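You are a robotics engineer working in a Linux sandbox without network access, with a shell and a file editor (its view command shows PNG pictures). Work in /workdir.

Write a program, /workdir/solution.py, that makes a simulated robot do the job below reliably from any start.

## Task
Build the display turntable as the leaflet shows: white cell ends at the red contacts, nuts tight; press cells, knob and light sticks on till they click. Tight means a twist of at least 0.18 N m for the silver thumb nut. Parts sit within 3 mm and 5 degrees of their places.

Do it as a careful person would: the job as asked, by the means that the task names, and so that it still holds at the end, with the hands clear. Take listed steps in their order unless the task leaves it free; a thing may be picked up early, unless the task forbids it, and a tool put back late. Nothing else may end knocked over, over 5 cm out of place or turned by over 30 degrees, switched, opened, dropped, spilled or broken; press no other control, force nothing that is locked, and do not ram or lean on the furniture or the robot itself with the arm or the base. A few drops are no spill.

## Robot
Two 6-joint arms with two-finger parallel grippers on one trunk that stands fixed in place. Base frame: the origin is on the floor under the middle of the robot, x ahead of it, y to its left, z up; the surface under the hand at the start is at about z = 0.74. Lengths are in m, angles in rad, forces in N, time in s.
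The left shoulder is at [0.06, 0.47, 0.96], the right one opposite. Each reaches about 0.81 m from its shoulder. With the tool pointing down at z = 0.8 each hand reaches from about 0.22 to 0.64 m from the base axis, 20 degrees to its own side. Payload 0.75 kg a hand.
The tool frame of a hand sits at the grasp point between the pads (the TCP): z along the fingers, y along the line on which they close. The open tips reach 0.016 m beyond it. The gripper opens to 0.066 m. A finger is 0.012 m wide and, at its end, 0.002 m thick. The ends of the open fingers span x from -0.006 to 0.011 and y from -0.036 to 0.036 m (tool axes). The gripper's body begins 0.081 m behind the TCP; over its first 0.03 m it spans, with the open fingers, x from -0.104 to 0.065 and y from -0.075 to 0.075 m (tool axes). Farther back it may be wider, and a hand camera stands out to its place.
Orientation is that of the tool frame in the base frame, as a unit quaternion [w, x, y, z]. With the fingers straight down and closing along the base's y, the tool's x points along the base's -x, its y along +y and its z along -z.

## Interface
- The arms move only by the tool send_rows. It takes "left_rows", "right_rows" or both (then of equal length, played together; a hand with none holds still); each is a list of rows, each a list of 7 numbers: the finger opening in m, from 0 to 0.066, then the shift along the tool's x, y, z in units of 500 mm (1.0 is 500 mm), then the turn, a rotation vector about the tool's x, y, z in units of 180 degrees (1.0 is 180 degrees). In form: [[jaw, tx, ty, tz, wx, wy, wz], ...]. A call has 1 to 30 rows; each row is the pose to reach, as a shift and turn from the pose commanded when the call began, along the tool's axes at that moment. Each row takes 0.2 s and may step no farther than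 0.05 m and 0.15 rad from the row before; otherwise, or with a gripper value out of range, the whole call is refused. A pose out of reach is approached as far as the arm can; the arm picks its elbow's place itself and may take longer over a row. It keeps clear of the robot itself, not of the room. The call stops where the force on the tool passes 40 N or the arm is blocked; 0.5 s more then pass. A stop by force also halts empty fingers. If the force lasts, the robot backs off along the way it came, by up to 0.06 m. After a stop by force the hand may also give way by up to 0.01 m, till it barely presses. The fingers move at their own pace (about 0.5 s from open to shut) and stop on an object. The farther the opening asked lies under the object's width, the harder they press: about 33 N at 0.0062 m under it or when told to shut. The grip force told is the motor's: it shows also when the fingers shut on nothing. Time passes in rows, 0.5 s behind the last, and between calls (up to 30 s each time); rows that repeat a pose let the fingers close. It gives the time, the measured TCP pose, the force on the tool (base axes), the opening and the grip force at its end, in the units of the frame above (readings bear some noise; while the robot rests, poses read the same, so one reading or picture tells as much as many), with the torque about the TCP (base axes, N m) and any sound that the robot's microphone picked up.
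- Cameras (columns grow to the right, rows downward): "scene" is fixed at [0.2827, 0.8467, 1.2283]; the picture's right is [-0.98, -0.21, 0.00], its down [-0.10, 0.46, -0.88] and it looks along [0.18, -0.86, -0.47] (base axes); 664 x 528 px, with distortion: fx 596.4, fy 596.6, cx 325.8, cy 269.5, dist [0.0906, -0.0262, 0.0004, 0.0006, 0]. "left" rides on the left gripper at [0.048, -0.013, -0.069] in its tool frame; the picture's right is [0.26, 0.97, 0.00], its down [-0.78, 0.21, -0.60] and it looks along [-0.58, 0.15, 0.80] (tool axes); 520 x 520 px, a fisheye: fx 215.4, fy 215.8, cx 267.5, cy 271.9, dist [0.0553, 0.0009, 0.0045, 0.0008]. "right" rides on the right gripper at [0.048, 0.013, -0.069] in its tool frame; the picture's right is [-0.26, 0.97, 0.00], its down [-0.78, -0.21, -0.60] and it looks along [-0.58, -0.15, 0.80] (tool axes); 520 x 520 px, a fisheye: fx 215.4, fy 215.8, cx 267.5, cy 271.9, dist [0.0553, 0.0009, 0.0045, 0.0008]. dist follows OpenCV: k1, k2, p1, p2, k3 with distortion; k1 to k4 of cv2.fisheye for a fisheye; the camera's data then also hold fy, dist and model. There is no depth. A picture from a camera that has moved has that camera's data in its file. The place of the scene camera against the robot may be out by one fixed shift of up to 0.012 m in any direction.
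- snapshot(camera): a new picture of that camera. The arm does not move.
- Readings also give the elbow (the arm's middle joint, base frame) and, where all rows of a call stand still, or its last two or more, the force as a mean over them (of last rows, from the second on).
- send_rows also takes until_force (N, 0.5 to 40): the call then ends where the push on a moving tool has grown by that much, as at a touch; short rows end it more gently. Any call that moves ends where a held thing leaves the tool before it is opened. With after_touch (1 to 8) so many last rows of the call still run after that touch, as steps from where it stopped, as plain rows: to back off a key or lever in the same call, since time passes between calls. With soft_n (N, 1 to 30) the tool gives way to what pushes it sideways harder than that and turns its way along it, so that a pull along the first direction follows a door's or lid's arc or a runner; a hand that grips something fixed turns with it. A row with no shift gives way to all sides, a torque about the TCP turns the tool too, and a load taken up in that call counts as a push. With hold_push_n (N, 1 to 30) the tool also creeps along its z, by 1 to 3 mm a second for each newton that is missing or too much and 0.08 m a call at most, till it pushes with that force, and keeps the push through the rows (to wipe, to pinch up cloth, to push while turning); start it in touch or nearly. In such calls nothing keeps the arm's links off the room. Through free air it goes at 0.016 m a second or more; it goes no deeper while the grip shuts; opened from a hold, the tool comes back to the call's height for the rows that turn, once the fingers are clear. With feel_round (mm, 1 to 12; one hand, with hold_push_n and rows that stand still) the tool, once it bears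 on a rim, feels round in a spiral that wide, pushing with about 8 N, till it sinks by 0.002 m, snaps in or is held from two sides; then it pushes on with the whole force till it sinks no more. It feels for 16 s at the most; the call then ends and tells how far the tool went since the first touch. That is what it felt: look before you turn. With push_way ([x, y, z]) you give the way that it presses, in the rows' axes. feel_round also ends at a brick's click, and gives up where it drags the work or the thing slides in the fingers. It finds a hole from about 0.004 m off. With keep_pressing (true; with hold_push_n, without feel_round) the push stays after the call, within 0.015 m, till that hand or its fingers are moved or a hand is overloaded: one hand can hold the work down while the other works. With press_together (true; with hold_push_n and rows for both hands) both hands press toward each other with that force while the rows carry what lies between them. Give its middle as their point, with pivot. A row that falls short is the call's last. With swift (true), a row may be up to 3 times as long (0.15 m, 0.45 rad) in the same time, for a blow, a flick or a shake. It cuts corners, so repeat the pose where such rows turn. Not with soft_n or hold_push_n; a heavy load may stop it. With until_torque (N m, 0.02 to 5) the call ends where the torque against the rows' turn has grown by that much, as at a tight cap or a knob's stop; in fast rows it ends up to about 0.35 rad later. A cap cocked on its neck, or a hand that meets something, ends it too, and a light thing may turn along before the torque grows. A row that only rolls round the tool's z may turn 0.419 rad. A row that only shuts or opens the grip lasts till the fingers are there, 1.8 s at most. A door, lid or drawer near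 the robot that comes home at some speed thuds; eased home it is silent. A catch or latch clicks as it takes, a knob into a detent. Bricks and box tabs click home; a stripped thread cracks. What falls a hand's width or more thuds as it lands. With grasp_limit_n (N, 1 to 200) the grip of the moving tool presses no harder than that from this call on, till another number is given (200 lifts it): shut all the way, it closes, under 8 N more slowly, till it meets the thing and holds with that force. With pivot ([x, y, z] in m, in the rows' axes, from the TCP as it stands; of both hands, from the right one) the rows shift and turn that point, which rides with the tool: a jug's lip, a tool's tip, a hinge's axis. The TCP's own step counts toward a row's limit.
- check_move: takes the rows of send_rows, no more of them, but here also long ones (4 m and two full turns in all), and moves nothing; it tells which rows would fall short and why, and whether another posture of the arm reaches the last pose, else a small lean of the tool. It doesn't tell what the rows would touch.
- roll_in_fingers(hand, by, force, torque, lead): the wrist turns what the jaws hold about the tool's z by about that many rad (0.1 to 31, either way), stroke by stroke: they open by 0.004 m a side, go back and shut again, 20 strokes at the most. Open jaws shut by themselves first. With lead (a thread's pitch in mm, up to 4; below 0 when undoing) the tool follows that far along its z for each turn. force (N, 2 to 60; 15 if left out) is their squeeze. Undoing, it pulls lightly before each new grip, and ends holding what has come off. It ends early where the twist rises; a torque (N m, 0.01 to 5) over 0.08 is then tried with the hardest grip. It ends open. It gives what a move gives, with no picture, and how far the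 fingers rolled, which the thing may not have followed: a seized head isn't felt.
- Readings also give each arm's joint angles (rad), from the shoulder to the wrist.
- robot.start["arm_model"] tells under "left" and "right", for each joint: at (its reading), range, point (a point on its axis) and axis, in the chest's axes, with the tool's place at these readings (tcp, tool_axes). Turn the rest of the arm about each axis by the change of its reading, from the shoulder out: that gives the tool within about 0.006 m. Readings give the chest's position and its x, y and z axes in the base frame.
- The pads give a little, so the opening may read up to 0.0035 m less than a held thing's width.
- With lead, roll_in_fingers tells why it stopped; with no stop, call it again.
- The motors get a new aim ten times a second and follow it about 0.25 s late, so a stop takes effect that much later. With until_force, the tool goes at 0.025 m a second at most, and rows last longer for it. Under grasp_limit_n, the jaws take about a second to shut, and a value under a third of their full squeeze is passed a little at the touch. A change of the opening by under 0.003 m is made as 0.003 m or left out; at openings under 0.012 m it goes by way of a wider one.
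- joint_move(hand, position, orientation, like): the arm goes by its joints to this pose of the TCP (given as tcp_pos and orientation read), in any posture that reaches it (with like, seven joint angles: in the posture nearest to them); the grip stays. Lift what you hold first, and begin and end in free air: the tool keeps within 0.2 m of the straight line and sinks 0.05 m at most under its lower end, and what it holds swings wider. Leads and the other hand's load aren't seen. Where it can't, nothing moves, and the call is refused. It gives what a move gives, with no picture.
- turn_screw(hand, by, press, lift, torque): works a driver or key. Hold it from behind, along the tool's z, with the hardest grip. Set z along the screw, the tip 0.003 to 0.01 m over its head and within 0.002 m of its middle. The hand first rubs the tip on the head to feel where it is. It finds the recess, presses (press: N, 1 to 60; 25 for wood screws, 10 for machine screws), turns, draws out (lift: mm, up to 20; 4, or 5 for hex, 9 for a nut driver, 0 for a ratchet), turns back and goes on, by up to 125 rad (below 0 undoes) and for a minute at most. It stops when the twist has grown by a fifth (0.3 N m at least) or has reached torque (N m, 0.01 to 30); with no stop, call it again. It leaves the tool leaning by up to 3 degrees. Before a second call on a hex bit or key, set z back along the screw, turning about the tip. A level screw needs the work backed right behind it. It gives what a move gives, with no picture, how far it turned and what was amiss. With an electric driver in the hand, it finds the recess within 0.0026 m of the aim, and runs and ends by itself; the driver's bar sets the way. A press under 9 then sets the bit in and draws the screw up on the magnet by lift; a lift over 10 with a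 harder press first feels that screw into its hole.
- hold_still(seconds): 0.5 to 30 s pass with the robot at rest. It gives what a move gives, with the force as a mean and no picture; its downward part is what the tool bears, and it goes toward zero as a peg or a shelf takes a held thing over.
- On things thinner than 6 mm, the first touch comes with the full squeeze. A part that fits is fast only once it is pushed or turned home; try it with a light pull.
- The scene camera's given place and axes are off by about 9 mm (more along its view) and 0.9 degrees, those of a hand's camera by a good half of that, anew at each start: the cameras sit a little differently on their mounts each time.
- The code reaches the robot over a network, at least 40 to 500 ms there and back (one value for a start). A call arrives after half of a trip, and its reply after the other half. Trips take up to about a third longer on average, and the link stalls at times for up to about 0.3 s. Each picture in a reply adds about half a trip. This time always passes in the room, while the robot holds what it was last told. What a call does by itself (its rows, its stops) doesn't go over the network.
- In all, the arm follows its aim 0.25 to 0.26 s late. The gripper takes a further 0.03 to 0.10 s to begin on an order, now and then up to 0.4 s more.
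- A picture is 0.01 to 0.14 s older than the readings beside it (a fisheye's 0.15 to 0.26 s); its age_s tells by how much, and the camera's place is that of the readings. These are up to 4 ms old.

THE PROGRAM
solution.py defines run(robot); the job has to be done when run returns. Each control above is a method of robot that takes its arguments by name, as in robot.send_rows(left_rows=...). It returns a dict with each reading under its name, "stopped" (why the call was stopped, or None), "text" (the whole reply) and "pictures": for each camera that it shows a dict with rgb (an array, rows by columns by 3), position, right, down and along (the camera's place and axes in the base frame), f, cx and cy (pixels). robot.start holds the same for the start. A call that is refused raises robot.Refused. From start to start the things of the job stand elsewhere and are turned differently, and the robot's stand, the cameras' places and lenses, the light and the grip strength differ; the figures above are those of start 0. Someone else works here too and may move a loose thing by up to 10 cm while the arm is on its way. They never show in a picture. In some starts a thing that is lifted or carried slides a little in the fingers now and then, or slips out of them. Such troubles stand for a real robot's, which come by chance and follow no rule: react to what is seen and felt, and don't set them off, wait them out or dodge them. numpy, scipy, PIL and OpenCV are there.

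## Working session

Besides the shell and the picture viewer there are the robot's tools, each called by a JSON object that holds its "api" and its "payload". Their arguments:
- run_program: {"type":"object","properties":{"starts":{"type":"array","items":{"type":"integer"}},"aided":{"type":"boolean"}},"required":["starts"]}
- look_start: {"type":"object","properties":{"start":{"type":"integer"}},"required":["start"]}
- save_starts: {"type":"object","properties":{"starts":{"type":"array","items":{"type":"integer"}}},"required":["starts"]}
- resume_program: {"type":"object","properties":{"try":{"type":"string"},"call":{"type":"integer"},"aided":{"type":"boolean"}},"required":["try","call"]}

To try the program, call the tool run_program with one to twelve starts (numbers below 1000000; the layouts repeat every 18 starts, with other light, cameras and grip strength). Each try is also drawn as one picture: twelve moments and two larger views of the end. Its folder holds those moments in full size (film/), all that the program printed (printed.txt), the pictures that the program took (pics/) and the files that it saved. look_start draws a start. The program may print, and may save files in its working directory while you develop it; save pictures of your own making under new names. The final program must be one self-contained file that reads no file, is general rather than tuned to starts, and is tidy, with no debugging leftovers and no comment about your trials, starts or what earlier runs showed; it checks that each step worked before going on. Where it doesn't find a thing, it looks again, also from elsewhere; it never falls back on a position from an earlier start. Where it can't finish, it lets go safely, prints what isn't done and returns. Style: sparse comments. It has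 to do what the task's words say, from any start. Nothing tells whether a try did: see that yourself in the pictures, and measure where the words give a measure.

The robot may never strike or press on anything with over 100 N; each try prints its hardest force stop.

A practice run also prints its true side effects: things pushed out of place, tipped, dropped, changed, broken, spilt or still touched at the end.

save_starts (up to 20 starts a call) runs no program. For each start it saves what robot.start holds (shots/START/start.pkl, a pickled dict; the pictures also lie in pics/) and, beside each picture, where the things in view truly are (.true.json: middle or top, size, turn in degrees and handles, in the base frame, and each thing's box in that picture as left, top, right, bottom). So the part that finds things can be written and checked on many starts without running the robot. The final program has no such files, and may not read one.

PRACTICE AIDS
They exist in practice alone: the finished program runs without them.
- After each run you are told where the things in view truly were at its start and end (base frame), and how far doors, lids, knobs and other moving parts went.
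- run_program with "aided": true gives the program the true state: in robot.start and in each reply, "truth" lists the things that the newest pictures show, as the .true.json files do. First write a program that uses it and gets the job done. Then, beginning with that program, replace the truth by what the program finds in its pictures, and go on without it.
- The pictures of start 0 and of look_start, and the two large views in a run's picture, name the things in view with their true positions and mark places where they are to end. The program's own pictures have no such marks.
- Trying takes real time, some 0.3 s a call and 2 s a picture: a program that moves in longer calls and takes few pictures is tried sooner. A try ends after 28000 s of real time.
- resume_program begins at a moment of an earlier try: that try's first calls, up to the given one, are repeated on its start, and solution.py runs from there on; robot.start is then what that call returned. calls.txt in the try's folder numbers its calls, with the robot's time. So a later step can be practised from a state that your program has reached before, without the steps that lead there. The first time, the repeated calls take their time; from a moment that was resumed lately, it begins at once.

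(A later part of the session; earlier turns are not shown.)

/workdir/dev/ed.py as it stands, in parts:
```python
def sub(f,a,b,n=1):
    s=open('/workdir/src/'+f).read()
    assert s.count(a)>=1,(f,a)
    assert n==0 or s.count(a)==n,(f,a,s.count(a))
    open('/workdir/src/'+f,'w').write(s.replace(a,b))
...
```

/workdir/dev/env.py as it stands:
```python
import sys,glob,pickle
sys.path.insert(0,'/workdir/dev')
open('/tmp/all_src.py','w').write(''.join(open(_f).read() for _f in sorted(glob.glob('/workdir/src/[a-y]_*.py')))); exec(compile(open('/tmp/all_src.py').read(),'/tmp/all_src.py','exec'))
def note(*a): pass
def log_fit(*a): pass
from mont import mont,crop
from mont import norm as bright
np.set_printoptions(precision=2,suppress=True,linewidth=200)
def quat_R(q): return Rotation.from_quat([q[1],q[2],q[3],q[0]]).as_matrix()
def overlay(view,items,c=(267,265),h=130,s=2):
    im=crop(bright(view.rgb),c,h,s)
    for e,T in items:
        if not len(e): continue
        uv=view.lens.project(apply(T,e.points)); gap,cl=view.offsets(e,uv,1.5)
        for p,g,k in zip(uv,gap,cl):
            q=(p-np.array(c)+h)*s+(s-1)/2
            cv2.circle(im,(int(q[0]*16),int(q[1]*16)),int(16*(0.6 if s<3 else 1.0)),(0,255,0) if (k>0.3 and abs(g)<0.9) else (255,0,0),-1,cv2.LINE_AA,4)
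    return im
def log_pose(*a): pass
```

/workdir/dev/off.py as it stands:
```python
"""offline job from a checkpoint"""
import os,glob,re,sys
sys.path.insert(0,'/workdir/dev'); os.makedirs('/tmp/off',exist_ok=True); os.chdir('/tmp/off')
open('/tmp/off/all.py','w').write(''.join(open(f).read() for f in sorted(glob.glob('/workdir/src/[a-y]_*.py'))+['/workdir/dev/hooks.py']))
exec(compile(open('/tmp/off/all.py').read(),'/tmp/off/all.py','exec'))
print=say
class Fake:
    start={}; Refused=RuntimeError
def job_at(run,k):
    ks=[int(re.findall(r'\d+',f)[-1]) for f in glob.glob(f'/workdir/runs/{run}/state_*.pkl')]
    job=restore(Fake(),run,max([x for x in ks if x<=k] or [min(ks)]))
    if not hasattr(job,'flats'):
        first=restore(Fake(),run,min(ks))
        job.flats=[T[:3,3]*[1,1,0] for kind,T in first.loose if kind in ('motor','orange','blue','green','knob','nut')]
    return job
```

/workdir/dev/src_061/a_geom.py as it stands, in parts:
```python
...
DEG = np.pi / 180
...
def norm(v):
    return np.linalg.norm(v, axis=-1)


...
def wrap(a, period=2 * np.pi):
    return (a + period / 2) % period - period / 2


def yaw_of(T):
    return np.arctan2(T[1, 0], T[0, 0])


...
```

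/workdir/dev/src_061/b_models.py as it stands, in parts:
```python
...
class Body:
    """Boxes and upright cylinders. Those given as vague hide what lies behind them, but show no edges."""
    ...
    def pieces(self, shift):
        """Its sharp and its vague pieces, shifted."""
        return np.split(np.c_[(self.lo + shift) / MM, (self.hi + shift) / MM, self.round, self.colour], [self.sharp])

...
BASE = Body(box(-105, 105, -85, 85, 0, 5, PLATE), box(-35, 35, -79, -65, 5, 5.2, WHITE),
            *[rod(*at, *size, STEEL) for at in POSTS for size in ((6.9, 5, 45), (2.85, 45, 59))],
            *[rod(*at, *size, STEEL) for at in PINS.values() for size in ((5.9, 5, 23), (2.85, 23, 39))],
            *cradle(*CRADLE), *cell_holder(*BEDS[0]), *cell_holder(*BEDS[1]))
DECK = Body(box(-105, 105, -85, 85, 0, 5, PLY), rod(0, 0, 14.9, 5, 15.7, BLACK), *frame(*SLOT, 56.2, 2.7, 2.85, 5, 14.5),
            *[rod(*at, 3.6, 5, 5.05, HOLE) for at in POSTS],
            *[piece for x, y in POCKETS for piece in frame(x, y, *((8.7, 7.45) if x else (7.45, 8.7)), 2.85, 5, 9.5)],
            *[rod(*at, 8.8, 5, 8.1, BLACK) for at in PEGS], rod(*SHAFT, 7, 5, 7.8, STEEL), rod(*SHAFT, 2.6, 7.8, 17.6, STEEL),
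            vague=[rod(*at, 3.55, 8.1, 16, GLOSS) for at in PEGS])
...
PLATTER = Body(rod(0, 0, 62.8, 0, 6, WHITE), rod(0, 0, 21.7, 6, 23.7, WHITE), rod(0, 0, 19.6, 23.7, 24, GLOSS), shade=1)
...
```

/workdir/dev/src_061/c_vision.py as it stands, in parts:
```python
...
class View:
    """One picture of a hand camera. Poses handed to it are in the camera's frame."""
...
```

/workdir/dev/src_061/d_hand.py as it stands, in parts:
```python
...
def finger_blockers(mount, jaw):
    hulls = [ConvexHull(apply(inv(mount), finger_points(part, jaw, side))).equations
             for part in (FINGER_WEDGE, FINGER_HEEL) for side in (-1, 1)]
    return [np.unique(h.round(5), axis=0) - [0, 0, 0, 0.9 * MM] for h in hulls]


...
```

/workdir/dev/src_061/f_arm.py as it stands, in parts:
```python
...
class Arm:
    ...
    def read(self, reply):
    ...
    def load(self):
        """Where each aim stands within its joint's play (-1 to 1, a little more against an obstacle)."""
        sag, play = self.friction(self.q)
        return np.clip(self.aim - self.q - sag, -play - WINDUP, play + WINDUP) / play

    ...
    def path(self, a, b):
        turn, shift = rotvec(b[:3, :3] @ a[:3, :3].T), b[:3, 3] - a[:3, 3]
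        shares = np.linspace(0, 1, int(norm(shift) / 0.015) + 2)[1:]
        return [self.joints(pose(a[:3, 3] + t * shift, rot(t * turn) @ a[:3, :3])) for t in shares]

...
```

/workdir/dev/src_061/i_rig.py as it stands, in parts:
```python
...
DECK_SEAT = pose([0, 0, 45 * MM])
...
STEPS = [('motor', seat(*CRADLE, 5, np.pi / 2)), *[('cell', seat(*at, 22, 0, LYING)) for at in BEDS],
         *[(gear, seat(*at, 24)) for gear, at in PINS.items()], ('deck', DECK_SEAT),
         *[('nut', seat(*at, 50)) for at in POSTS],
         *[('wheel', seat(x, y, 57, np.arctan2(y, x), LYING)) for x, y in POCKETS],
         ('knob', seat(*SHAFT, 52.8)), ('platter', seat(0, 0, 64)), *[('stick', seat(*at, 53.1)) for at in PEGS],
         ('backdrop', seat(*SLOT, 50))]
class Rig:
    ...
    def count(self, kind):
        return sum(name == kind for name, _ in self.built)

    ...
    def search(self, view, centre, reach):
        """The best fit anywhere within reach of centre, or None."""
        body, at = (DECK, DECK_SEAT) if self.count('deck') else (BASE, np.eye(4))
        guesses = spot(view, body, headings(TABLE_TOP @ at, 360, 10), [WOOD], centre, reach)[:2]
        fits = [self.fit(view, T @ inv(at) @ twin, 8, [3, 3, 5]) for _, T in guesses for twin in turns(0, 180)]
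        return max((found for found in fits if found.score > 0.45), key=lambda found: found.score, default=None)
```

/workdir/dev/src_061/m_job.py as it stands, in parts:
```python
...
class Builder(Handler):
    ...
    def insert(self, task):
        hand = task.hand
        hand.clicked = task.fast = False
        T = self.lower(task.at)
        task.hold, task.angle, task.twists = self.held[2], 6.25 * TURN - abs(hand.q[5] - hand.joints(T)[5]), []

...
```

```bash
cd /workdir && cp src/i_rig.py /tmp/i_rig_old.py && cat > /tmp/srch.py <<'EOF'
exec(open('/workdir/dev/off.py').read())
import types
def getview(job,v):
    pic=dict(v['pic']); pic['rgb']=cv2.imdecode(pic['rgb'],1)
    view=View(pic,finger_blockers(v['mount'],v['w'])); view.hand=job.hands[v['side']]; view.q=v['q']; view.call=0
    return view
rng=np.random.default_rng(0); ok=n=0
for run in ['062_start87','062_start96','062_start98','060_start83','060_start86','058_start84','058_start85','058_start90']:
    _,V=pickle.load(open(f'/workdir/runs/{run}/log.pkl','rb')); ks=sorted(V)
    ks=[k for k in ks if 1040<k<1056] if run=='062_start87' else ks[-2:]
    job=job_at(run,ks[0]); out=[]
    for k in ks:
        tr=[t for t in V[k]['truth'] if t['name']=='turntable base']
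        if not tr: continue
        c=np.array(tr[0]['centre']); a=rng.uniform(0,6.28); t0=time.process_time()
        f=job.rig.search(getview(job,V[k]),c+0.07*np.array([np.cos(a),np.sin(a),0]),0.17)
        good=f is not None and norm((f.T[:3,3]-c)[:2])<0.008 and abs(wrap(yaw_of(f.T)-tr[0]['yaw']*DEG))<0.06
        ok+=good; n+=1; out.append('none' if f is None else f"{'ok' if good else 'WRONG'} {f.score:.2f} {time.process_time()-t0:.0f}s")
    print(run,len(job.rig.built),out)
print(ok,'of',n)
EOF
python3 /tmp/srch.py
python3 - <<'EOF'
import sys; sys.path.insert(0,'/workdir/dev')
from ed import *
sub('i_rig.py',"""        body, at = (DECK, DECK_SEAT) if self.count('deck') else (BASE, np.eye(4))
""","""        body, at = (DECK, DECK_SEAT) if self.count('deck') else (BASE, np.eye(4))
        if self.count('platter'):
            body = Body(*DECK.pieces(0)[0], *PLATTER.pieces((dict(STEPS)['platter'] - at)[:3, 3])[0])
""")
EOF
python3 /tmp/srch.py
```

```text
062_start87 17 ['none', 'none', 'none', 'none']
062_start96 20 ['none', 'none']
062_start98 20 ['none', 'none']
060_start83 20 ['none', 'none']
060_start86 20 ['ok 0.73 1s', 'none']
058_start84 20 ['none', 'none']
058_start85 20 ['none', 'none']
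058_start90 20 ['none', 'none']
1 of 18
062_start87 17 ['WRONG 0.80 1s', 'WRONG 0.80 1s', 'WRONG 0.82 1s', 'WRONG 0.86 1s']
062_start96 20 ['ok 0.77 1s', 'ok 0.77 1s']
062_start98 20 ['ok 0.76 1s', 'ok 0.76 1s']
060_start83 20 ['ok 0.75 1s', 'ok 0.66 1s']
060_start86 20 ['ok 0.70 1s', 'ok 0.77 1s']
058_start84 20 ['ok 0.75 1s', 'ok 0.71 1s']
058_start85 20 ['ok 0.79 1s', 'ok 0.80 1s']
058_start90 20 ['ok 0.70 1s', 'ok 0.76 1s']
14 of 18
```

```bash
cd /workdir && sed -e "s/for run in \[.*\]:/for run in ['062_start87']:/" -e "s/ok+=good; n+=1;/print(k,(f.T[:3,3]*1e3).round(0),round(yaw_of(f.T)\/DEG,1),tr[0]['centre'],tr[0]['yaw']); ok+=good; n+=1;/" /tmp/srch.py > /tmp/srch2.py && python3 /tmp/srch2.py; python3 dev/lv.py 062_start87 1043 1046 1049 bare=True h=230 s=1.0 2>&1 | tail -2
```

```text
1043 [456.   8. 739.] -94.8 [0.453, 0.0, 0.77] -96.0
1046 [456.   8. 740.] -94.8 [0.453, 0.0, 0.77] -96.0
1049 [456.   8. 739.] -94.7 [0.453, 0.0, 0.77] -96.0
1052 [456.   8. 740.] -94.7 [0.453, 0.0, 0.77] -96.0
062_start87 17 ['WRONG 0.80 1s', 'WRONG 0.80 1s', 'WRONG 0.82 1s', 'WRONG 0.86 1s']
0 of 4
```

View /workdir/dev/m1.png

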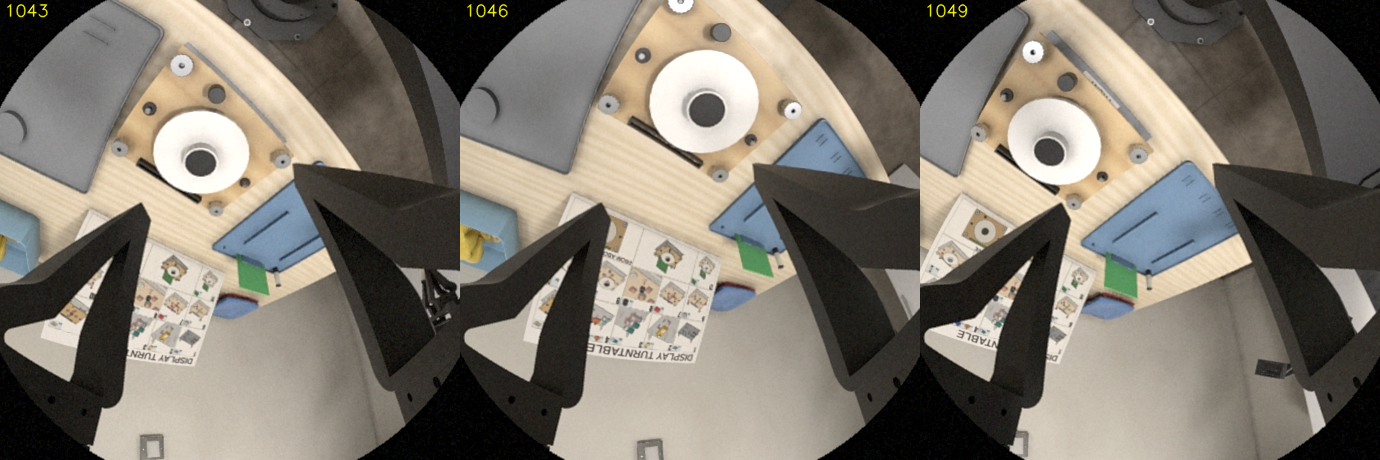

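```bash
cd /workdir; md5sum solution.py dev/final_061.py; ls; ls dev | tail -40; diff -r src dev/src_061 | head -60; wc -l solution.py
```

```text
4b23f3a924cd13a7a1b73a6357f968e5  solution.py
4b23f3a924cd13a7a1b73a6357f968e5  dev/final_061.py
dev
pics
runs
shots
solution.py
src
start0
scenes2.png
show.py
sm.py
src_043
src_044
src_048
src_056
src_058
src_059
src_060
src_061
strip.py
t1.py
t10.py
t2.py
t3.py
t4.py
t5.py
t6.py
t7.py
t8.py
t9.py
tr.py
truths.py
x1.py
x10.py
x11.py
x12.py
x13.py
x14.py
x15.py
x16.py
x2.py
x3.py
x4.py
x5.py
x6.py
x7.py
x8.py
x9.py
diff -r src/i_rig.py dev/src_061/i_rig.py
55,56d54
<         if self.count('platter'):
<             body = Body(*DECK.pieces(0)[0], *PLATTER.pieces((dict(STEPS)['platter'] - at)[:3, 3])[0])
2248 solution.py
```

```bash
cd /workdir; python3 dev/strip.py; diff solution.py dev/final_061.py; cp -r src dev/src_063; cp solution.py dev/final_063.py; md5sum solution.py; sed -n 40,90p src/i_rig.py
```

```text
undefined set() unused {'__len__'} lines 2250 longest 145
1310,1311d1309
<         if self.count('platter'):
<             body = Body(*DECK.pieces(0)[0], *PLATTER.pieces((dict(STEPS)['platter'] - at)[:3, 3])[0])
0cd2621a870d7a38325b5aa5bc573806  solution.py

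    def fit(self, view, T, shift, turn, others=()):
        body, rest = self.face()
        return locate(view, body, T, shift, turn, [*((other, T @ at) for other, at in rest), *others])

    def see(self, view, shift=3.0, turn=1.5, others=()):
        """Refits the pose from a view; tells whether that worked."""
        found = self.fit(view, on_table(*self.T[:2, 3], yaw_of(self.T)), [shift, shift, 0.8], [0.4, 0.4, turn], others)
        if found.score > 0.45:
            self.T = found.T
        return found.score > 0.45

    def search(self, view, centre, reach):
        """The best fit anywhere within reach of centre, or None."""
        body, at = (DECK, DECK_SEAT) if self.count('deck') else (BASE, np.eye(4))
        if self.count('platter'):
            body = Body(*DECK.pieces(0)[0], *PLATTER.pieces((dict(STEPS)['platter'] - at)[:3, 3])[0])
        guesses = spot(view, body, headings(TABLE_TOP @ at, 360, 10), [WOOD], centre, reach)[:2]
        fits = [self.fit(view, T @ inv(at) @ twin, 8, [3, 3, 5]) for _, T in guesses for twin in turns(0, 180)]
        return max((found for found in fits if found.score > 0.45), key=lambda found: found.score, default=None)
```

{"api": "run_program", "payload": {"starts": [112,113,114,115,116,117,118,119,120,121,122,123]}}

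```text
start 112: the program ran to its end; ended at 1617 s after 1048 calls; force stops 0; side effects: none; picture: runs/063_start112/film.png
truly, at the start (base frame, m): turntable base middle [0.508, 0.022, 0.77], turned -178.0 degrees; gear motor middle [0.49, -0.343, 0.757], turned -145.0 degrees; green gear middle [0.521, -0.219, 0.754], turned -90.0 degrees; blue gear middle [0.446, -0.219, 0.754], turned -90.0 degrees; orange gear middle [0.604, -0.218, 0.768], turned -90.0 degrees; plywood deck middle [0.505, 0.265, 0.763], turned -90.0 degrees; red wheel middle [0.34, 0.355, 0.751], turned -90.0 degrees; red wheel middle [0.34, 0.295, 0.751], turned -90.0 degrees; red wheel middle [0.34, 0.235, 0.751], turned -90.0 degrees; red wheel middle [0.34, 0.175, 0.751], turned -90.0 degrees; round platter middle [0.662, -0.373, 0.763], turned -155.0 degrees; green backdrop middle [0.623, 0.265, 0.794], turned -90.0 degrees; round cell middle [0.366, -0.253, 0.757], turned -90.0 degrees; round cell middle [0.366, -0.353, 0.757], turned -90.0 degrees; silver thumb nut middle [0.385, 0.355, 0.752], turned -90.0 degrees; silver thumb nut middle [0.385, 0.295, 0.752], turned -90.0 degrees
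truly, at the end (base frame, m): turntable base middle [0.361, 0.012, 0.77], turned -89.0 degrees; gear motor middle [0.359, -0.055, 0.759], turned 1.0 degrees; plywood deck middle [0.361, 0.012, 0.794], turned -89.0 degrees; round platter middle [0.362, 0.012, 0.817], turned -95.0 degrees; green backdrop middle [0.437, 0.012, 0.841], turned -89.0 degrees; round cell middle [0.338, 0.08, 0.763], turned -90.0 degrees; silver thumb nut middle [0.292, 0.101, 0.799], turned -153.0 degrees; silver thumb nut middle [0.428, 0.103, 0.799], turned -138.0 degrees; silver thumb nut middle [0.295, -0.079, 0.799], turned -122.0 degrees; silver thumb nut middle [0.431, -0.077, 0.799], turned -109.0 degrees; speed knob middle [0.291, -0.029, 0.803], turned -48.0 degrees; light stick middle [0.361, 0.099, 0.826], turned -76.0 degrees; light stick middle [0.363, -0.078, 0.826], turned -161.0 degrees; gear tray middle [0.485, -0.3, 0.747], turned -90.0 degrees; deck tray middle [0.475, 0.265, 0.753], turned -90.0 degrees
The turntable is built.

start 113: the program ran to its end; ended at 1634 s after 992 calls; force stops 0; side effects: none; picture: runs/063_start113/film.png
truly, at the start (base frame, m): turntable base middle [0.509, 0.034, 0.77], turned 20.0 degrees; gear motor middle [0.551, -0.254, 0.757], turned -179.0 degrees; green gear middle [0.585, -0.17, 0.754], turned -92.0 degrees; blue gear middle [0.51, -0.168, 0.754], turned -92.0 degrees; orange gear middle [0.668, -0.173, 0.768], turned -92.0 degrees; plywood deck middle [0.555, 0.315, 0.763], turned -90.0 degrees; red wheel middle [0.39, 0.405, 0.751], turned -90.0 degrees; red wheel middle [0.39, 0.345, 0.751], turned -90.0 degrees; red wheel middle [0.39, 0.285, 0.751], turned -90.0 degrees; red wheel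 middle [0.39, 0.225, 0.751], turned -90.0 degrees; round platter middle [0.69, -0.32, 0.765], turned -117.0 degrees; green backdrop middle [0.673, 0.315, 0.794], turned -90.0 degrees; round cell middle [0.428, -0.198, 0.757], turned -92.0 degrees; round cell middle [0.424, -0.298, 0.757], turned -92.0 degrees; silver thumb nut middle [0.435, 0.405, 0.752], turned -90.0 degrees; silver thumb nut middle [0.435, 0.345, 0.752], turned -90.0 degrees
truly, at the end (base frame, m): turntable base middle [0.382, 0.023, 0.77], turned -91.0 degrees; gear motor middle [0.378, -0.044, 0.759], turned -1.0 degrees; plywood deck middle [0.383, 0.024, 0.794], turned -91.0 degrees; round platter middle [0.382, 0.024, 0.817], turned -75.0 degrees; green backdrop middle [0.458, 0.023, 0.841], turned -91.0 degrees; silver thumb nut middle [0.452, 0.112, 0.799], turned -142.0 degrees; silver thumb nut middle [0.316, 0.114, 0.799], turned -153.0 degrees; silver thumb nut middle [0.313, -0.066, 0.799], turned -170.0 degrees; silver thumb nut middle [0.449, -0.068, 0.799], turned -170.0 degrees; speed knob middle [0.312, -0.015, 0.803], turned 38.0 degrees; light stick middle [0.384, 0.112, 0.825], turned -90.0 degrees; light stick middle [0.381, -0.064, 0.825], turned -165.0 degrees; deck tray middle [0.522, 0.316, 0.753], turned -90.0 degrees; gear tray middle [0.547, -0.252, 0.747], turned -92.0 degrees
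The turntable is built.

start 114: the program ran to its end; ended at 1496 s after 1020 calls; force stops 0; side effects: none; picture: runs/063_start114/film.png
truly, at the start (base frame, m): turntable base middle [0.489, 0.081, 0.77], turned -160.0 degrees; gear motor middle [0.437, -0.19, 0.757], turned -83.0 degrees; green gear middle [0.525, -0.115, 0.754], turned -91.0 degrees; blue gear middle [0.45, -0.114, 0.754], turned -91.0 degrees; orange gear middle [0.608, -0.116, 0.768], turned -91.0 degrees; plywood deck middle [0.505, 0.365, 0.763], turned -90.0 degrees; red wheel middle [0.34, 0.455, 0.751], turned -90.0 degrees; red wheel middle [0.34, 0.395, 0.751], turned -90.0 degrees; red wheel middle [0.34, 0.335, 0.751], turned -90.0 degrees; red wheel middle [0.34, 0.275, 0.751], turned -90.0 degrees; round platter middle [0.662, -0.269, 0.763], turned 34.0 degrees; green backdrop middle [0.623, 0.365, 0.794], turned -90.0 degrees; round cell middle [0.369, -0.147, 0.757], turned -91.0 degrees; round cell middle [0.368, -0.247, 0.757], turned -91.0 degrees; silver thumb nut middle [0.385, 0.455, 0.752], turned -90.0 degrees; silver thumb nut middle [0.385, 0.395, 0.752], turned -90.0 degrees
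truly, at the end (base frame, m): turntable base middle [0.359, 0.057, 0.77], turned -92.0 degrees; gear motor middle [0.352, -0.01, 0.759], turned -2.0 degrees; plywood deck middle [0.359, 0.057, 0.794], turned -92.0 degrees; round platter middle [0.358, 0.058, 0.817], turned 76.0 degrees; green backdrop middle [0.434, 0.053, 0.841], turned -93.0 degrees; silver thumb nut middle [0.288, -0.03, 0.799], turned 180.0 degrees; silver thumb nut middle [0.295, 0.15, 0.799], turned -135.0 degrees; silver thumb nut middle [0.431, 0.144, 0.799], turned -146.0 degrees; silver thumb nut middle [0.424, -0.036, 0.799], turned -178.0 degrees; speed knob middle [0.287, 0.019, 0.803], turned 164.0 degrees; light stick middle [0.362, 0.145, 0.825], turned -78.0 degrees; light stick middle [0.355, -0.031, 0.825], turned 163.0 degrees; deck tray middle [0.474, 0.365, 0.753], turned -90.0 degrees; gear tray middle [0.489, -0.198, 0.747], turned -91.0 degrees
The turntable is built.

start 115: the program ran to its end; ended at 1905 s after 1200 calls; force stops 0; side effects: none; picture: runs/063_start115/film.png
truly, at the start (base frame, m): turntable base middle [0.409, 0.067, 0.77], turned 27.0 degrees; gear motor middle [0.399, -0.189, 0.757], turned 62.0 degrees; green gear middle [0.46, -0.122, 0.754], turned -90.0 degrees; blue gear middle [0.385, -0.122, 0.754], turned -90.0 degrees; orange gear middle [0.543, -0.122, 0.768], turned -90.0 degrees; plywood deck middle [0.464, 0.361, 0.763], turned -90.0 degrees; red wheel middle [0.299, 0.45, 0.751], turned -90.0 degrees; red wheel middle [0.299, 0.39, 0.751], turned -90.0 degrees; red wheel middle [0.299, 0.33, 0.751], turned -90.0 degrees; red wheel middle [0.3, 0.27, 0.751], turned -90.0 degrees; round platter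 middle [0.521, -0.24, 0.767], turned -80.0 degrees; green backdrop middle [0.582, 0.362, 0.794], turned -90.0 degrees; round cell middle [0.304, -0.155, 0.757], turned -90.0 degrees; round cell middle [0.304, -0.255, 0.757], turned -90.0 degrees; silver thumb nut middle [0.344, 0.451, 0.752], turned -90.0 degrees; silver thumb nut middle [0.344, 0.391, 0.752], turned -90.0 degrees
truly, at the end (base frame, m): turntable base middle [0.369, 0.054, 0.77], turned -86.0 degrees; gear motor middle [0.37, -0.013, 0.759], turned 4.0 degrees; plywood deck middle [0.369, 0.055, 0.794], turned -86.0 degrees; round platter middle [0.368, 0.054, 0.817], turned -45.0 degrees; green backdrop middle [0.444, 0.06, 0.841], turned -86.0 degrees; round cell middle [0.342, 0.12, 0.763], turned -86.0 degrees; round cell middle [0.386, 0.124, 0.763], turned -85.0 degrees; silver thumb nut middle [0.43, 0.149, 0.799], turned -153.0 degrees; silver thumb nut middle [0.294, 0.139, 0.799], turned -149.0 degrees; silver thumb nut middle [0.308, -0.041, 0.799], turned -147.0 degrees; silver thumb nut middle [0.444, -0.03, 0.799], turned -167.0 degrees; speed knob middle [0.302, 0.01, 0.803], turned -56.0 degrees; light stick middle [0.362, 0.143, 0.825], turned -55.0 degrees; light stick middle [0.376, -0.034, 0.825], turned 155.0 degrees; deck tray middle [0.433, 0.361, 0.753], turned -89.0 degrees; gear tray middle [0.425, -0.205, 0.747], turned -90.0 degrees
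The turntable is built.

start 116: the program ran to its end; ended at 1347 s after 934 calls; force stops 0; side effects: none; picture: runs/063_start116/film.png
truly, at the start (base frame, m): turntable base middle [0.474, -0.008, 0.77], turned -168.0 degrees; gear motor middle [0.435, -0.3, 0.757], turned 0.0 degrees; green gear middle [0.51, -0.222, 0.754], turned -90.0 degrees; blue gear middle [0.435, -0.222, 0.754], turned -90.0 degrees; orange gear middle [0.593, -0.222, 0.768], turned -90.0 degrees; plywood deck middle [0.502, 0.267, 0.763], turned -87.0 degrees; red wheel middle [0.333, 0.349, 0.751], turned -87.0 degrees; red wheel middle [0.335, 0.289, 0.751], turned -87.0 degrees; red wheel middle [0.338, 0.229, 0.751], turned -87.0 degrees; red wheel middle [0.341, 0.169, 0.751], turned -87.0 degrees; round platter middle [0.597, -0.356, 0.767], turned 126.0 degrees; green backdrop middle [0.62, 0.273, 0.794], turned -87.0 degrees; round cell middle [0.354, -0.255, 0.757], turned -90.0 degrees; round cell middle [0.354, -0.355, 0.757], turned -90.0 degrees; silver thumb nut middle [0.378, 0.351, 0.752], turned -87.0 degrees; silver thumb nut middle [0.38, 0.291, 0.752], turned -87.0 degrees
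truly, at the end (base frame, m): turntable base middle [0.357, 0.011, 0.77], turned -91.0 degrees; gear motor middle [0.351, -0.055, 0.759], turned -1.0 degrees; green gear middle [0.399, -0.047, 0.774], turned -72.0 degrees; plywood deck middle [0.356, 0.012, 0.794], turned -91.0 degrees; round platter middle [0.356, 0.012, 0.817], turned 170.0 degrees; green backdrop middle [0.431, 0.01, 0.841], turned -91.0 degrees; silver thumb nut middle [0.29, 0.102, 0.799], turned -156.0 degrees; silver thumb nut middle [0.426, 0.1, 0.799], turned -144.0 degrees; silver thumb nut middle [0.288, -0.078, 0.799], turned -99.0 degrees; silver thumb nut middle [0.424, -0.08, 0.799], turned -95.0 degrees; speed knob middle [0.285, -0.027, 0.803], turned -140.0 degrees; light stick middle [0.357, 0.1, 0.825], turned -60.0 degrees; light stick middle [0.355, -0.077, 0.825], turned -167.0 degrees; gear tray middle [0.475, -0.305, 0.747], turned -90.0 degrees; deck tray middle [0.472, 0.265, 0.753], turned -87.0 degrees
The turntable is built.

start 117: the program ran to its end; ended at 1664 s after 1020 calls; force stops 0; side effects: none; picture: runs/063_start117/film.png
truly, at the start (base frame, m): turntable base middle [0.463, 0.081, 0.77], turned 116.0 degrees; gear motor middle [0.454, -0.206, 0.757], turned -92.0 degrees; green gear middle [0.51, -0.122, 0.754], turned -90.0 degrees; blue gear middle [0.435, -0.122, 0.754], turned -90.0 degrees; orange gear middle [0.593, -0.122, 0.768], turned -90.0 degrees; plywood deck middle [0.505, 0.365, 0.763], turned -90.0 degrees; red wheel middle [0.34, 0.455, 0.751], turned -90.0 degrees; red wheel middle [0.34, 0.395, 0.751], turned -90.0 degrees; red wheel middle [0.34, 0.335, 0.751], turned -90.0 degrees; red wheel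 middle [0.34, 0.275, 0.751], turned -90.0 degrees; round platter middle [0.58, -0.291, 0.767], turned 31.0 degrees; green backdrop middle [0.623, 0.365, 0.794], turned -90.0 degrees; round cell middle [0.354, -0.155, 0.757], turned -90.0 degrees; round cell middle [0.354, -0.255, 0.757], turned -90.0 degrees; silver thumb nut middle [0.385, 0.455, 0.752], turned -90.0 degrees; silver thumb nut middle [0.385, 0.395, 0.752], turned -90.0 degrees
truly, at the end (base frame, m): turntable base middle [0.361, 0.043, 0.77], turned -91.0 degrees; gear motor middle [0.356, -0.023, 0.759], turned -1.0 degrees; plywood deck middle [0.362, 0.043, 0.794], turned -91.0 degrees; round platter middle [0.361, 0.043, 0.817], turned 91.0 degrees; green backdrop middle [0.437, 0.041, 0.841], turned -91.0 degrees; round cell middle [0.34, 0.111, 0.763], turned -91.0 degrees; round cell middle [0.384, 0.111, 0.763], turned -90.0 degrees; silver thumb nut middle [0.294, 0.134, 0.799], turned -170.0 degrees; silver thumb nut middle [0.43, 0.133, 0.799], turned -137.0 degrees; silver thumb nut middle [0.292, -0.046, 0.799], turned -150.0 degrees; silver thumb nut middle [0.428, -0.047, 0.799], turned -166.0 degrees; speed knob middle [0.291, 0.003, 0.803], turned 7.0 degrees; light stick middle [0.363, 0.131, 0.825], turned -78.0 degrees; light stick middle [0.361, -0.045, 0.825], turned 164.0 degrees; deck tray middle [0.471, 0.366, 0.753], turned -90.0 degrees; gear tray middle [0.475, -0.205, 0.747], turned -90.0 degrees
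The turntable is built.

start 118: the program ran to its end; ended at 1503 s after 972 calls; force stops 0; side effects: none; picture: runs/063_start118/film.png
truly, at the start (base frame, m): turntable base middle [0.504, 0.066, 0.77], turned 78.0 degrees; gear motor middle [0.489, -0.198, 0.757], turned 1.0 degrees; green gear middle [0.563, -0.119, 0.754], turned -89.0 degrees; blue gear middle [0.488, -0.121, 0.754], turned -89.0 degrees; orange gear middle [0.646, -0.118, 0.768], turned -89.0 degrees; plywood deck middle [0.546, 0.369, 0.763], turned -83.0 degrees; red wheel middle [0.371, 0.437, 0.751], turned -83.0 degrees; red wheel middle [0.378, 0.378, 0.751], turned -83.0 degrees; red wheel middle [0.386, 0.318, 0.751], turned -83.0 degrees; red wheel middle [0.393, 0.259, 0.751], turned -83.0 degrees; round platter middle [0.623, -0.277, 0.767], turned -7.0 degrees; green backdrop middle [0.663, 0.384, 0.794], turned -83.0 degrees; round cell middle [0.408, -0.155, 0.757], turned -89.0 degrees; round cell middle [0.409, -0.255, 0.757], turned -89.0 degrees; silver thumb nut middle [0.415, 0.443, 0.752], turned -83.0 degrees; silver thumb nut middle [0.423, 0.383, 0.752], turned -83.0 degrees
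truly, at the end (base frame, m): turntable base middle [0.386, 0.056, 0.77], turned -93.0 degrees; gear motor middle [0.379, -0.012, 0.759], turned -2.0 degrees; plywood deck middle [0.385, 0.057, 0.794], turned -92.0 degrees; round platter middle [0.385, 0.057, 0.817], turned 36.0 degrees; green backdrop middle [0.461, 0.053, 0.841], turned -92.0 degrees; silver thumb nut middle [0.457, 0.143, 0.799], turned -139.0 degrees; silver thumb nut middle [0.322, 0.149, 0.799], turned -140.0 degrees; silver thumb nut middle [0.314, -0.031, 0.799], turned -152.0 degrees; silver thumb nut middle [0.45, -0.037, 0.799], turned -139.0 degrees; speed knob middle [0.314, 0.02, 0.803], turned -141.0 degrees; light stick middle [0.389, 0.145, 0.825], turned -63.0 degrees; light stick middle [0.382, -0.033, 0.825], turned -168.0 degrees; deck tray middle [0.512, 0.365, 0.753], turned -82.0 degrees; gear tray middle [0.529, -0.203, 0.747], turned -89.0 degrees
The turntable is built.

start 119: the program ran to its end; ended at 1573 s after 1010 calls; force stops 0; side effects: none; picture: runs/063_start119/film.png
truly, at the start (base frame, m): turntable base middle [0.406, -0.069, 0.77], turned 144.0 degrees; gear motor middle [0.39, -0.346, 0.757], turned -1.0 degrees; green gear middle [0.466, -0.269, 0.754], turned -91.0 degrees; blue gear middle [0.391, -0.268, 0.754], turned -91.0 degrees; orange gear middle [0.549, -0.27, 0.768], turned -91.0 degrees; plywood deck middle [0.455, 0.215, 0.763], turned -90.0 degrees; red wheel middle [0.29, 0.305, 0.751], turned -90.0 degrees; red wheel middle [0.29, 0.245, 0.751], turned -90.0 degrees; red wheel middle [0.29, 0.185, 0.751], turned -90.0 degrees; red wheel middle [0.29, 0.125, 0.751], turned -90.0 degrees; round platter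 middle [0.567, -0.488, 0.764], turned -9.0 degrees; green backdrop middle [0.573, 0.215, 0.794], turned -90.0 degrees; round cell middle [0.31, -0.3, 0.757], turned -91.0 degrees; round cell middle [0.308, -0.4, 0.757], turned -91.0 degrees; silver thumb nut middle [0.335, 0.305, 0.752], turned -90.0 degrees; silver thumb nut middle [0.335, 0.245, 0.752], turned -90.0 degrees
truly, at the end (base frame, m): turntable base middle [0.358, -0.043, 0.77], turned 91.0 degrees; plywood deck middle [0.358, -0.042, 0.794], turned 91.0 degrees; round platter middle [0.359, -0.042, 0.817], turned 70.0 degrees; green backdrop middle [0.286, -0.043, 0.841], turned -89.0 degrees; round cell middle [0.381, -0.11, 0.763], turned 91.0 degrees; round cell middle [0.337, -0.111, 0.764], turned 90.0 degrees; silver thumb nut middle [0.427, -0.131, 0.799], turned -133.0 degrees; silver thumb nut middle [0.424, 0.049, 0.799], turned -118.0 degrees; silver thumb nut middle [0.291, -0.134, 0.799], turned -90.0 degrees; silver thumb nut middle [0.288, 0.046, 0.799], turned -132.0 degrees; speed knob middle [0.428, 0.0, 0.803], turned -45.0 degrees; light stick middle [0.36, -0.13, 0.825], turned -119.0 degrees; light stick middle [0.357, 0.046, 0.825], turned -163.0 degrees; gear tray middle [0.43, -0.351, 0.747], turned -91.0 degrees; deck tray middle [0.425, 0.215, 0.753], turned -90.0 degrees
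The turntable is built.

start 120: the program ran to its end; ended at 1467 s after 1010 calls; force stops 0; side effects: none; picture: runs/063_start120/film.png
truly, at the start (base frame, m): turntable base middle [0.49, 0.033, 0.77], turned 93.0 degrees; gear motor middle [0.417, -0.27, 0.757], turned -101.0 degrees; green gear middle [0.51, -0.172, 0.754], turned -90.0 degrees; blue gear middle [0.435, -0.172, 0.754], turned -90.0 degrees; orange gear middle [0.593, -0.172, 0.768], turned -90.0 degrees; plywood deck middle [0.518, 0.315, 0.763], turned -91.0 degrees; red wheel middle [0.356, 0.409, 0.751], turned -91.0 degrees; red wheel middle [0.354, 0.349, 0.751], turned -91.0 degrees; red wheel middle [0.353, 0.29, 0.751], turned -91.0 degrees; red wheel middle [0.351, 0.23, 0.751], turned -91.0 degrees; round platter middle [0.617, -0.316, 0.766], turned 79.0 degrees; green backdrop middle [0.636, 0.312, 0.794], turned -91.0 degrees; round cell middle [0.354, -0.205, 0.757], turned -90.0 degrees; round cell middle [0.354, -0.305, 0.757], turned -90.0 degrees; silver thumb nut middle [0.401, 0.408, 0.752], turned -91.0 degrees; silver thumb nut middle [0.399, 0.348, 0.752], turned -91.0 degrees
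truly, at the end (base frame, m): turntable base middle [0.361, 0.05, 0.77], turned -93.0 degrees; gear motor middle [0.355, -0.017, 0.759], turned -3.0 degrees; plywood deck middle [0.361, 0.051, 0.794], turned -92.0 degrees; red wheel middle [0.363, 0.095, 0.798], turned -2.0 degrees; round platter middle [0.361, 0.05, 0.817], turned 122.0 degrees; green backdrop middle [0.436, 0.047, 0.841], turned -92.0 degrees; round cell middle [0.342, 0.119, 0.764], turned -93.0 degrees; round cell middle [0.386, 0.117, 0.763], turned -92.0 degrees; silver thumb nut middle [0.297, 0.143, 0.799], turned -134.0 degrees; silver thumb nut middle [0.433, 0.137, 0.799], turned -156.0 degrees; silver thumb nut middle [0.289, -0.037, 0.799], turned -153.0 degrees; silver thumb nut middle [0.425, -0.043, 0.799], turned 179.0 degrees; speed knob middle [0.289, 0.014, 0.803], turned -30.0 degrees; light stick middle [0.365, 0.139, 0.825], turned -91.0 degrees; light stick middle [0.357, -0.037, 0.825], turned 167.0 degrees; deck tray middle [0.489, 0.315, 0.753], turned -92.0 degrees
The turntable is built.

start 121: the program ran to its end; ended at 1643 s after 926 calls; force stops 0; side effects: none; picture: runs/063_start121/film.png
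truly, at the start (base frame, m): turntable base middle [0.414, -0.065, 0.77], turned -159.0 degrees; gear motor middle [0.429, -0.389, 0.757], turned 115.0 degrees; green gear middle [0.475, -0.262, 0.754], turned -94.0 degrees; blue gear middle [0.4, -0.256, 0.754], turned -94.0 degrees; orange gear middle [0.558, -0.268, 0.768], turned -94.0 degrees; plywood deck middle [0.455, 0.215, 0.763], turned -90.0 degrees; red wheel middle [0.29, 0.305, 0.751], turned -90.0 degrees; red wheel middle [0.29, 0.245, 0.751], turned -90.0 degrees; red wheel middle [0.29, 0.185, 0.751], turned -90.0 degrees; red wheel middle [0.29, 0.125, 0.751], turned -90.0 degrees; round platter middle [0.614, -0.418, 0.761], turned -57.0 degrees; green backdrop middle [0.573, 0.215, 0.794], turned -90.0 degrees; round cell middle [0.317, -0.283, 0.757], turned -94.0 degrees; round cell middle [0.31, -0.383, 0.757], turned -94.0 degrees; silver thumb nut middle [0.335, 0.305, 0.752], turned -90.0 degrees; silver thumb nut middle [0.335, 0.245, 0.752], turned -90.0 degrees
truly, at the end (base frame, m): turntable base middle [0.355, -0.041, 0.77], turned 88.0 degrees; gear motor middle [0.361, 0.026, 0.759], turned 178.0 degrees; green gear middle [0.314, 0.019, 0.774], turned -65.0 degrees; plywood deck middle [0.356, -0.04, 0.794], turned 88.0 degrees; round platter middle [0.356, -0.04, 0.817], turned 2.0 degrees; green backdrop middle [0.283, -0.039, 0.841], turned -92.0 degrees; round cell middle [0.331, -0.108, 0.763], turned 88.0 degrees; silver thumb nut middle [0.284, -0.128, 0.799], turned -82.0 degrees; silver thumb nut middle [0.426, 0.047, 0.799], turned -119.0 degrees; silver thumb nut middle [0.29, 0.052, 0.799], turned -132.0 degrees; speed knob middle [0.427, -0.002, 0.803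], turned 42.0 degrees; light stick middle [0.353, -0.129, 0.825], turned -121.0 degrees; light stick middle [0.358, 0.048, 0.825], turned -175.0 degrees; gear tray middle [0.434, -0.342, 0.747], turned -94.0 degrees; deck tray middle [0.424, 0.215, 0.753], turned -90.0 degrees
The turntable is built.

start 122: the program ran to its end; ended at 1797 s after 1123 calls; force stops 0; side effects: none; picture: runs/063_start122/film.png
truly, at the start (base frame, m): turntable base middle [0.452, 0.127, 0.77], turned -114.0 degrees; gear motor middle [0.385, -0.15, 0.757], turned 0.0 degrees; green gear middle [0.46, -0.072, 0.754], turned -90.0 degrees; blue gear middle [0.385, -0.072, 0.754], turned -90.0 degrees; orange gear middle [0.543, -0.072, 0.768], turned -90.0 degrees; plywood deck middle [0.477, 0.414, 0.763], turned -91.0 degrees; red wheel middle [0.314, 0.508, 0.751], turned -91.0 degrees; red wheel middle [0.313, 0.448, 0.751], turned -91.0 degrees; red wheel middle [0.311, 0.388, 0.751], turned -91.0 degrees; red wheel middle [0.31, 0.328, 0.751], turned -91.0 degrees; round platter middle [0.547, -0.215, 0.767], turned -13.0 degrees; green backdrop middle [0.595, 0.412, 0.794], turned -91.0 degrees; round cell middle [0.304, -0.105, 0.757], turned -90.0 degrees; round cell middle [0.304, -0.205, 0.757], turned -90.0 degrees; silver thumb nut middle [0.359, 0.507, 0.752], turned -91.0 degrees; silver thumb nut middle [0.358, 0.447, 0.752], turned -91.0 degrees
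truly, at the end (base frame, m): turntable base middle [0.362, 0.125, 0.77], turned -87.0 degrees; gear motor middle [0.361, 0.058, 0.759], turned 3.0 degrees; plywood deck middle [0.362, 0.126, 0.794], turned -87.0 degrees; round platter middle [0.362, 0.126, 0.817], turned 34.0 degrees; green backdrop middle [0.437, 0.128, 0.841], turned -87.0 degrees; silver thumb nut middle [0.434, 0.039, 0.799], turned -154.0 degrees; silver thumb nut middle [0.299, 0.032, 0.799], turned -178.0 degrees; silver thumb nut middle [0.289, 0.211, 0.799], turned -155.0 degrees; silver thumb nut middle [0.425, 0.219, 0.799], turned -137.0 degrees; speed knob middle [0.294, 0.082, 0.803], turned 19.0 degrees; light stick middle [0.358, 0.213, 0.825], turned -58.0 degrees; light stick middle [0.366, 0.037, 0.826], turned 151.0 degrees; deck tray middle [0.446, 0.415, 0.753], turned -91.0 degrees; gear tray middle [0.425, -0.155, 0.747], turned -90.0 degrees
The turntable is built.

start 123: the program ran to its end; ended at 1819 s after 1026 calls; force stops 0; side effects: none; picture: runs/063_start123/film.png
truly, at the start (base frame, m): turntable base middle [0.567, 0.026, 0.77], turned 31.0 degrees; gear motor middle [0.485, -0.25, 0.757], turned 0.0 degrees; green gear middle [0.56, -0.172, 0.754], turned -90.0 degrees; blue gear middle [0.485, -0.172, 0.754], turned -90.0 degrees; orange gear middle [0.643, -0.172, 0.768], turned -90.0 degrees; plywood deck middle [0.555, 0.315, 0.763], turned -90.0 degrees; red wheel middle [0.39, 0.405, 0.751], turned -90.0 degrees; red wheel middle [0.39, 0.345, 0.751], turned -90.0 degrees; red wheel middle [0.39, 0.285, 0.751], turned -90.0 degrees; red wheel middle [0.39, 0.225, 0.751], turned -90.0 degrees; round platter middle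 [0.701, -0.355, 0.763], turned -168.0 degrees; green backdrop middle [0.673, 0.315, 0.794], turned -90.0 degrees; round cell middle [0.404, -0.205, 0.757], turned -90.0 degrees; round cell middle [0.404, -0.305, 0.757], turned -90.0 degrees; silver thumb nut middle [0.435, 0.405, 0.752], turned -90.0 degrees; silver thumb nut middle [0.435, 0.345, 0.752], turned -90.0 degrees
truly, at the end (base frame, m): turntable base middle [0.383, 0.021, 0.77], turned -92.0 degrees; gear motor middle [0.378, -0.047, 0.759], turned -1.0 degrees; plywood deck middle [0.382, 0.022, 0.794], turned -92.0 degrees; red wheel middle [0.383, 0.066, 0.798], turned -1.0 degrees; round platter middle [0.383, 0.022, 0.817], turned -124.0 degrees; green backdrop middle [0.458, 0.019, 0.841], turned -92.0 degrees; round cell middle [0.363, 0.089, 0.763], turned -92.0 degrees; round cell middle [0.407, 0.088, 0.763], turned -92.0 degrees; silver thumb nut middle [0.313, -0.067, 0.799], turned -154.0 degrees; silver thumb nut middle [0.318, 0.113, 0.799], turned -145.0 degrees; silver thumb nut middle [0.454, 0.109, 0.799], turned -141.0 degrees; silver thumb nut middle [0.449, -0.071, 0.799], turned -178.0 degrees; speed knob middle [0.311, -0.016, 0.803], turned -73.0 degrees; light stick middle [0.38, -0.066, 0.825], turned -120.0 degrees; light stick middle [0.384, 0.109, 0.825], turned -151.0 degrees; deck tray middle [0.52, 0.316, 0.753], turned -89.0 degrees
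The turntable is built.
```

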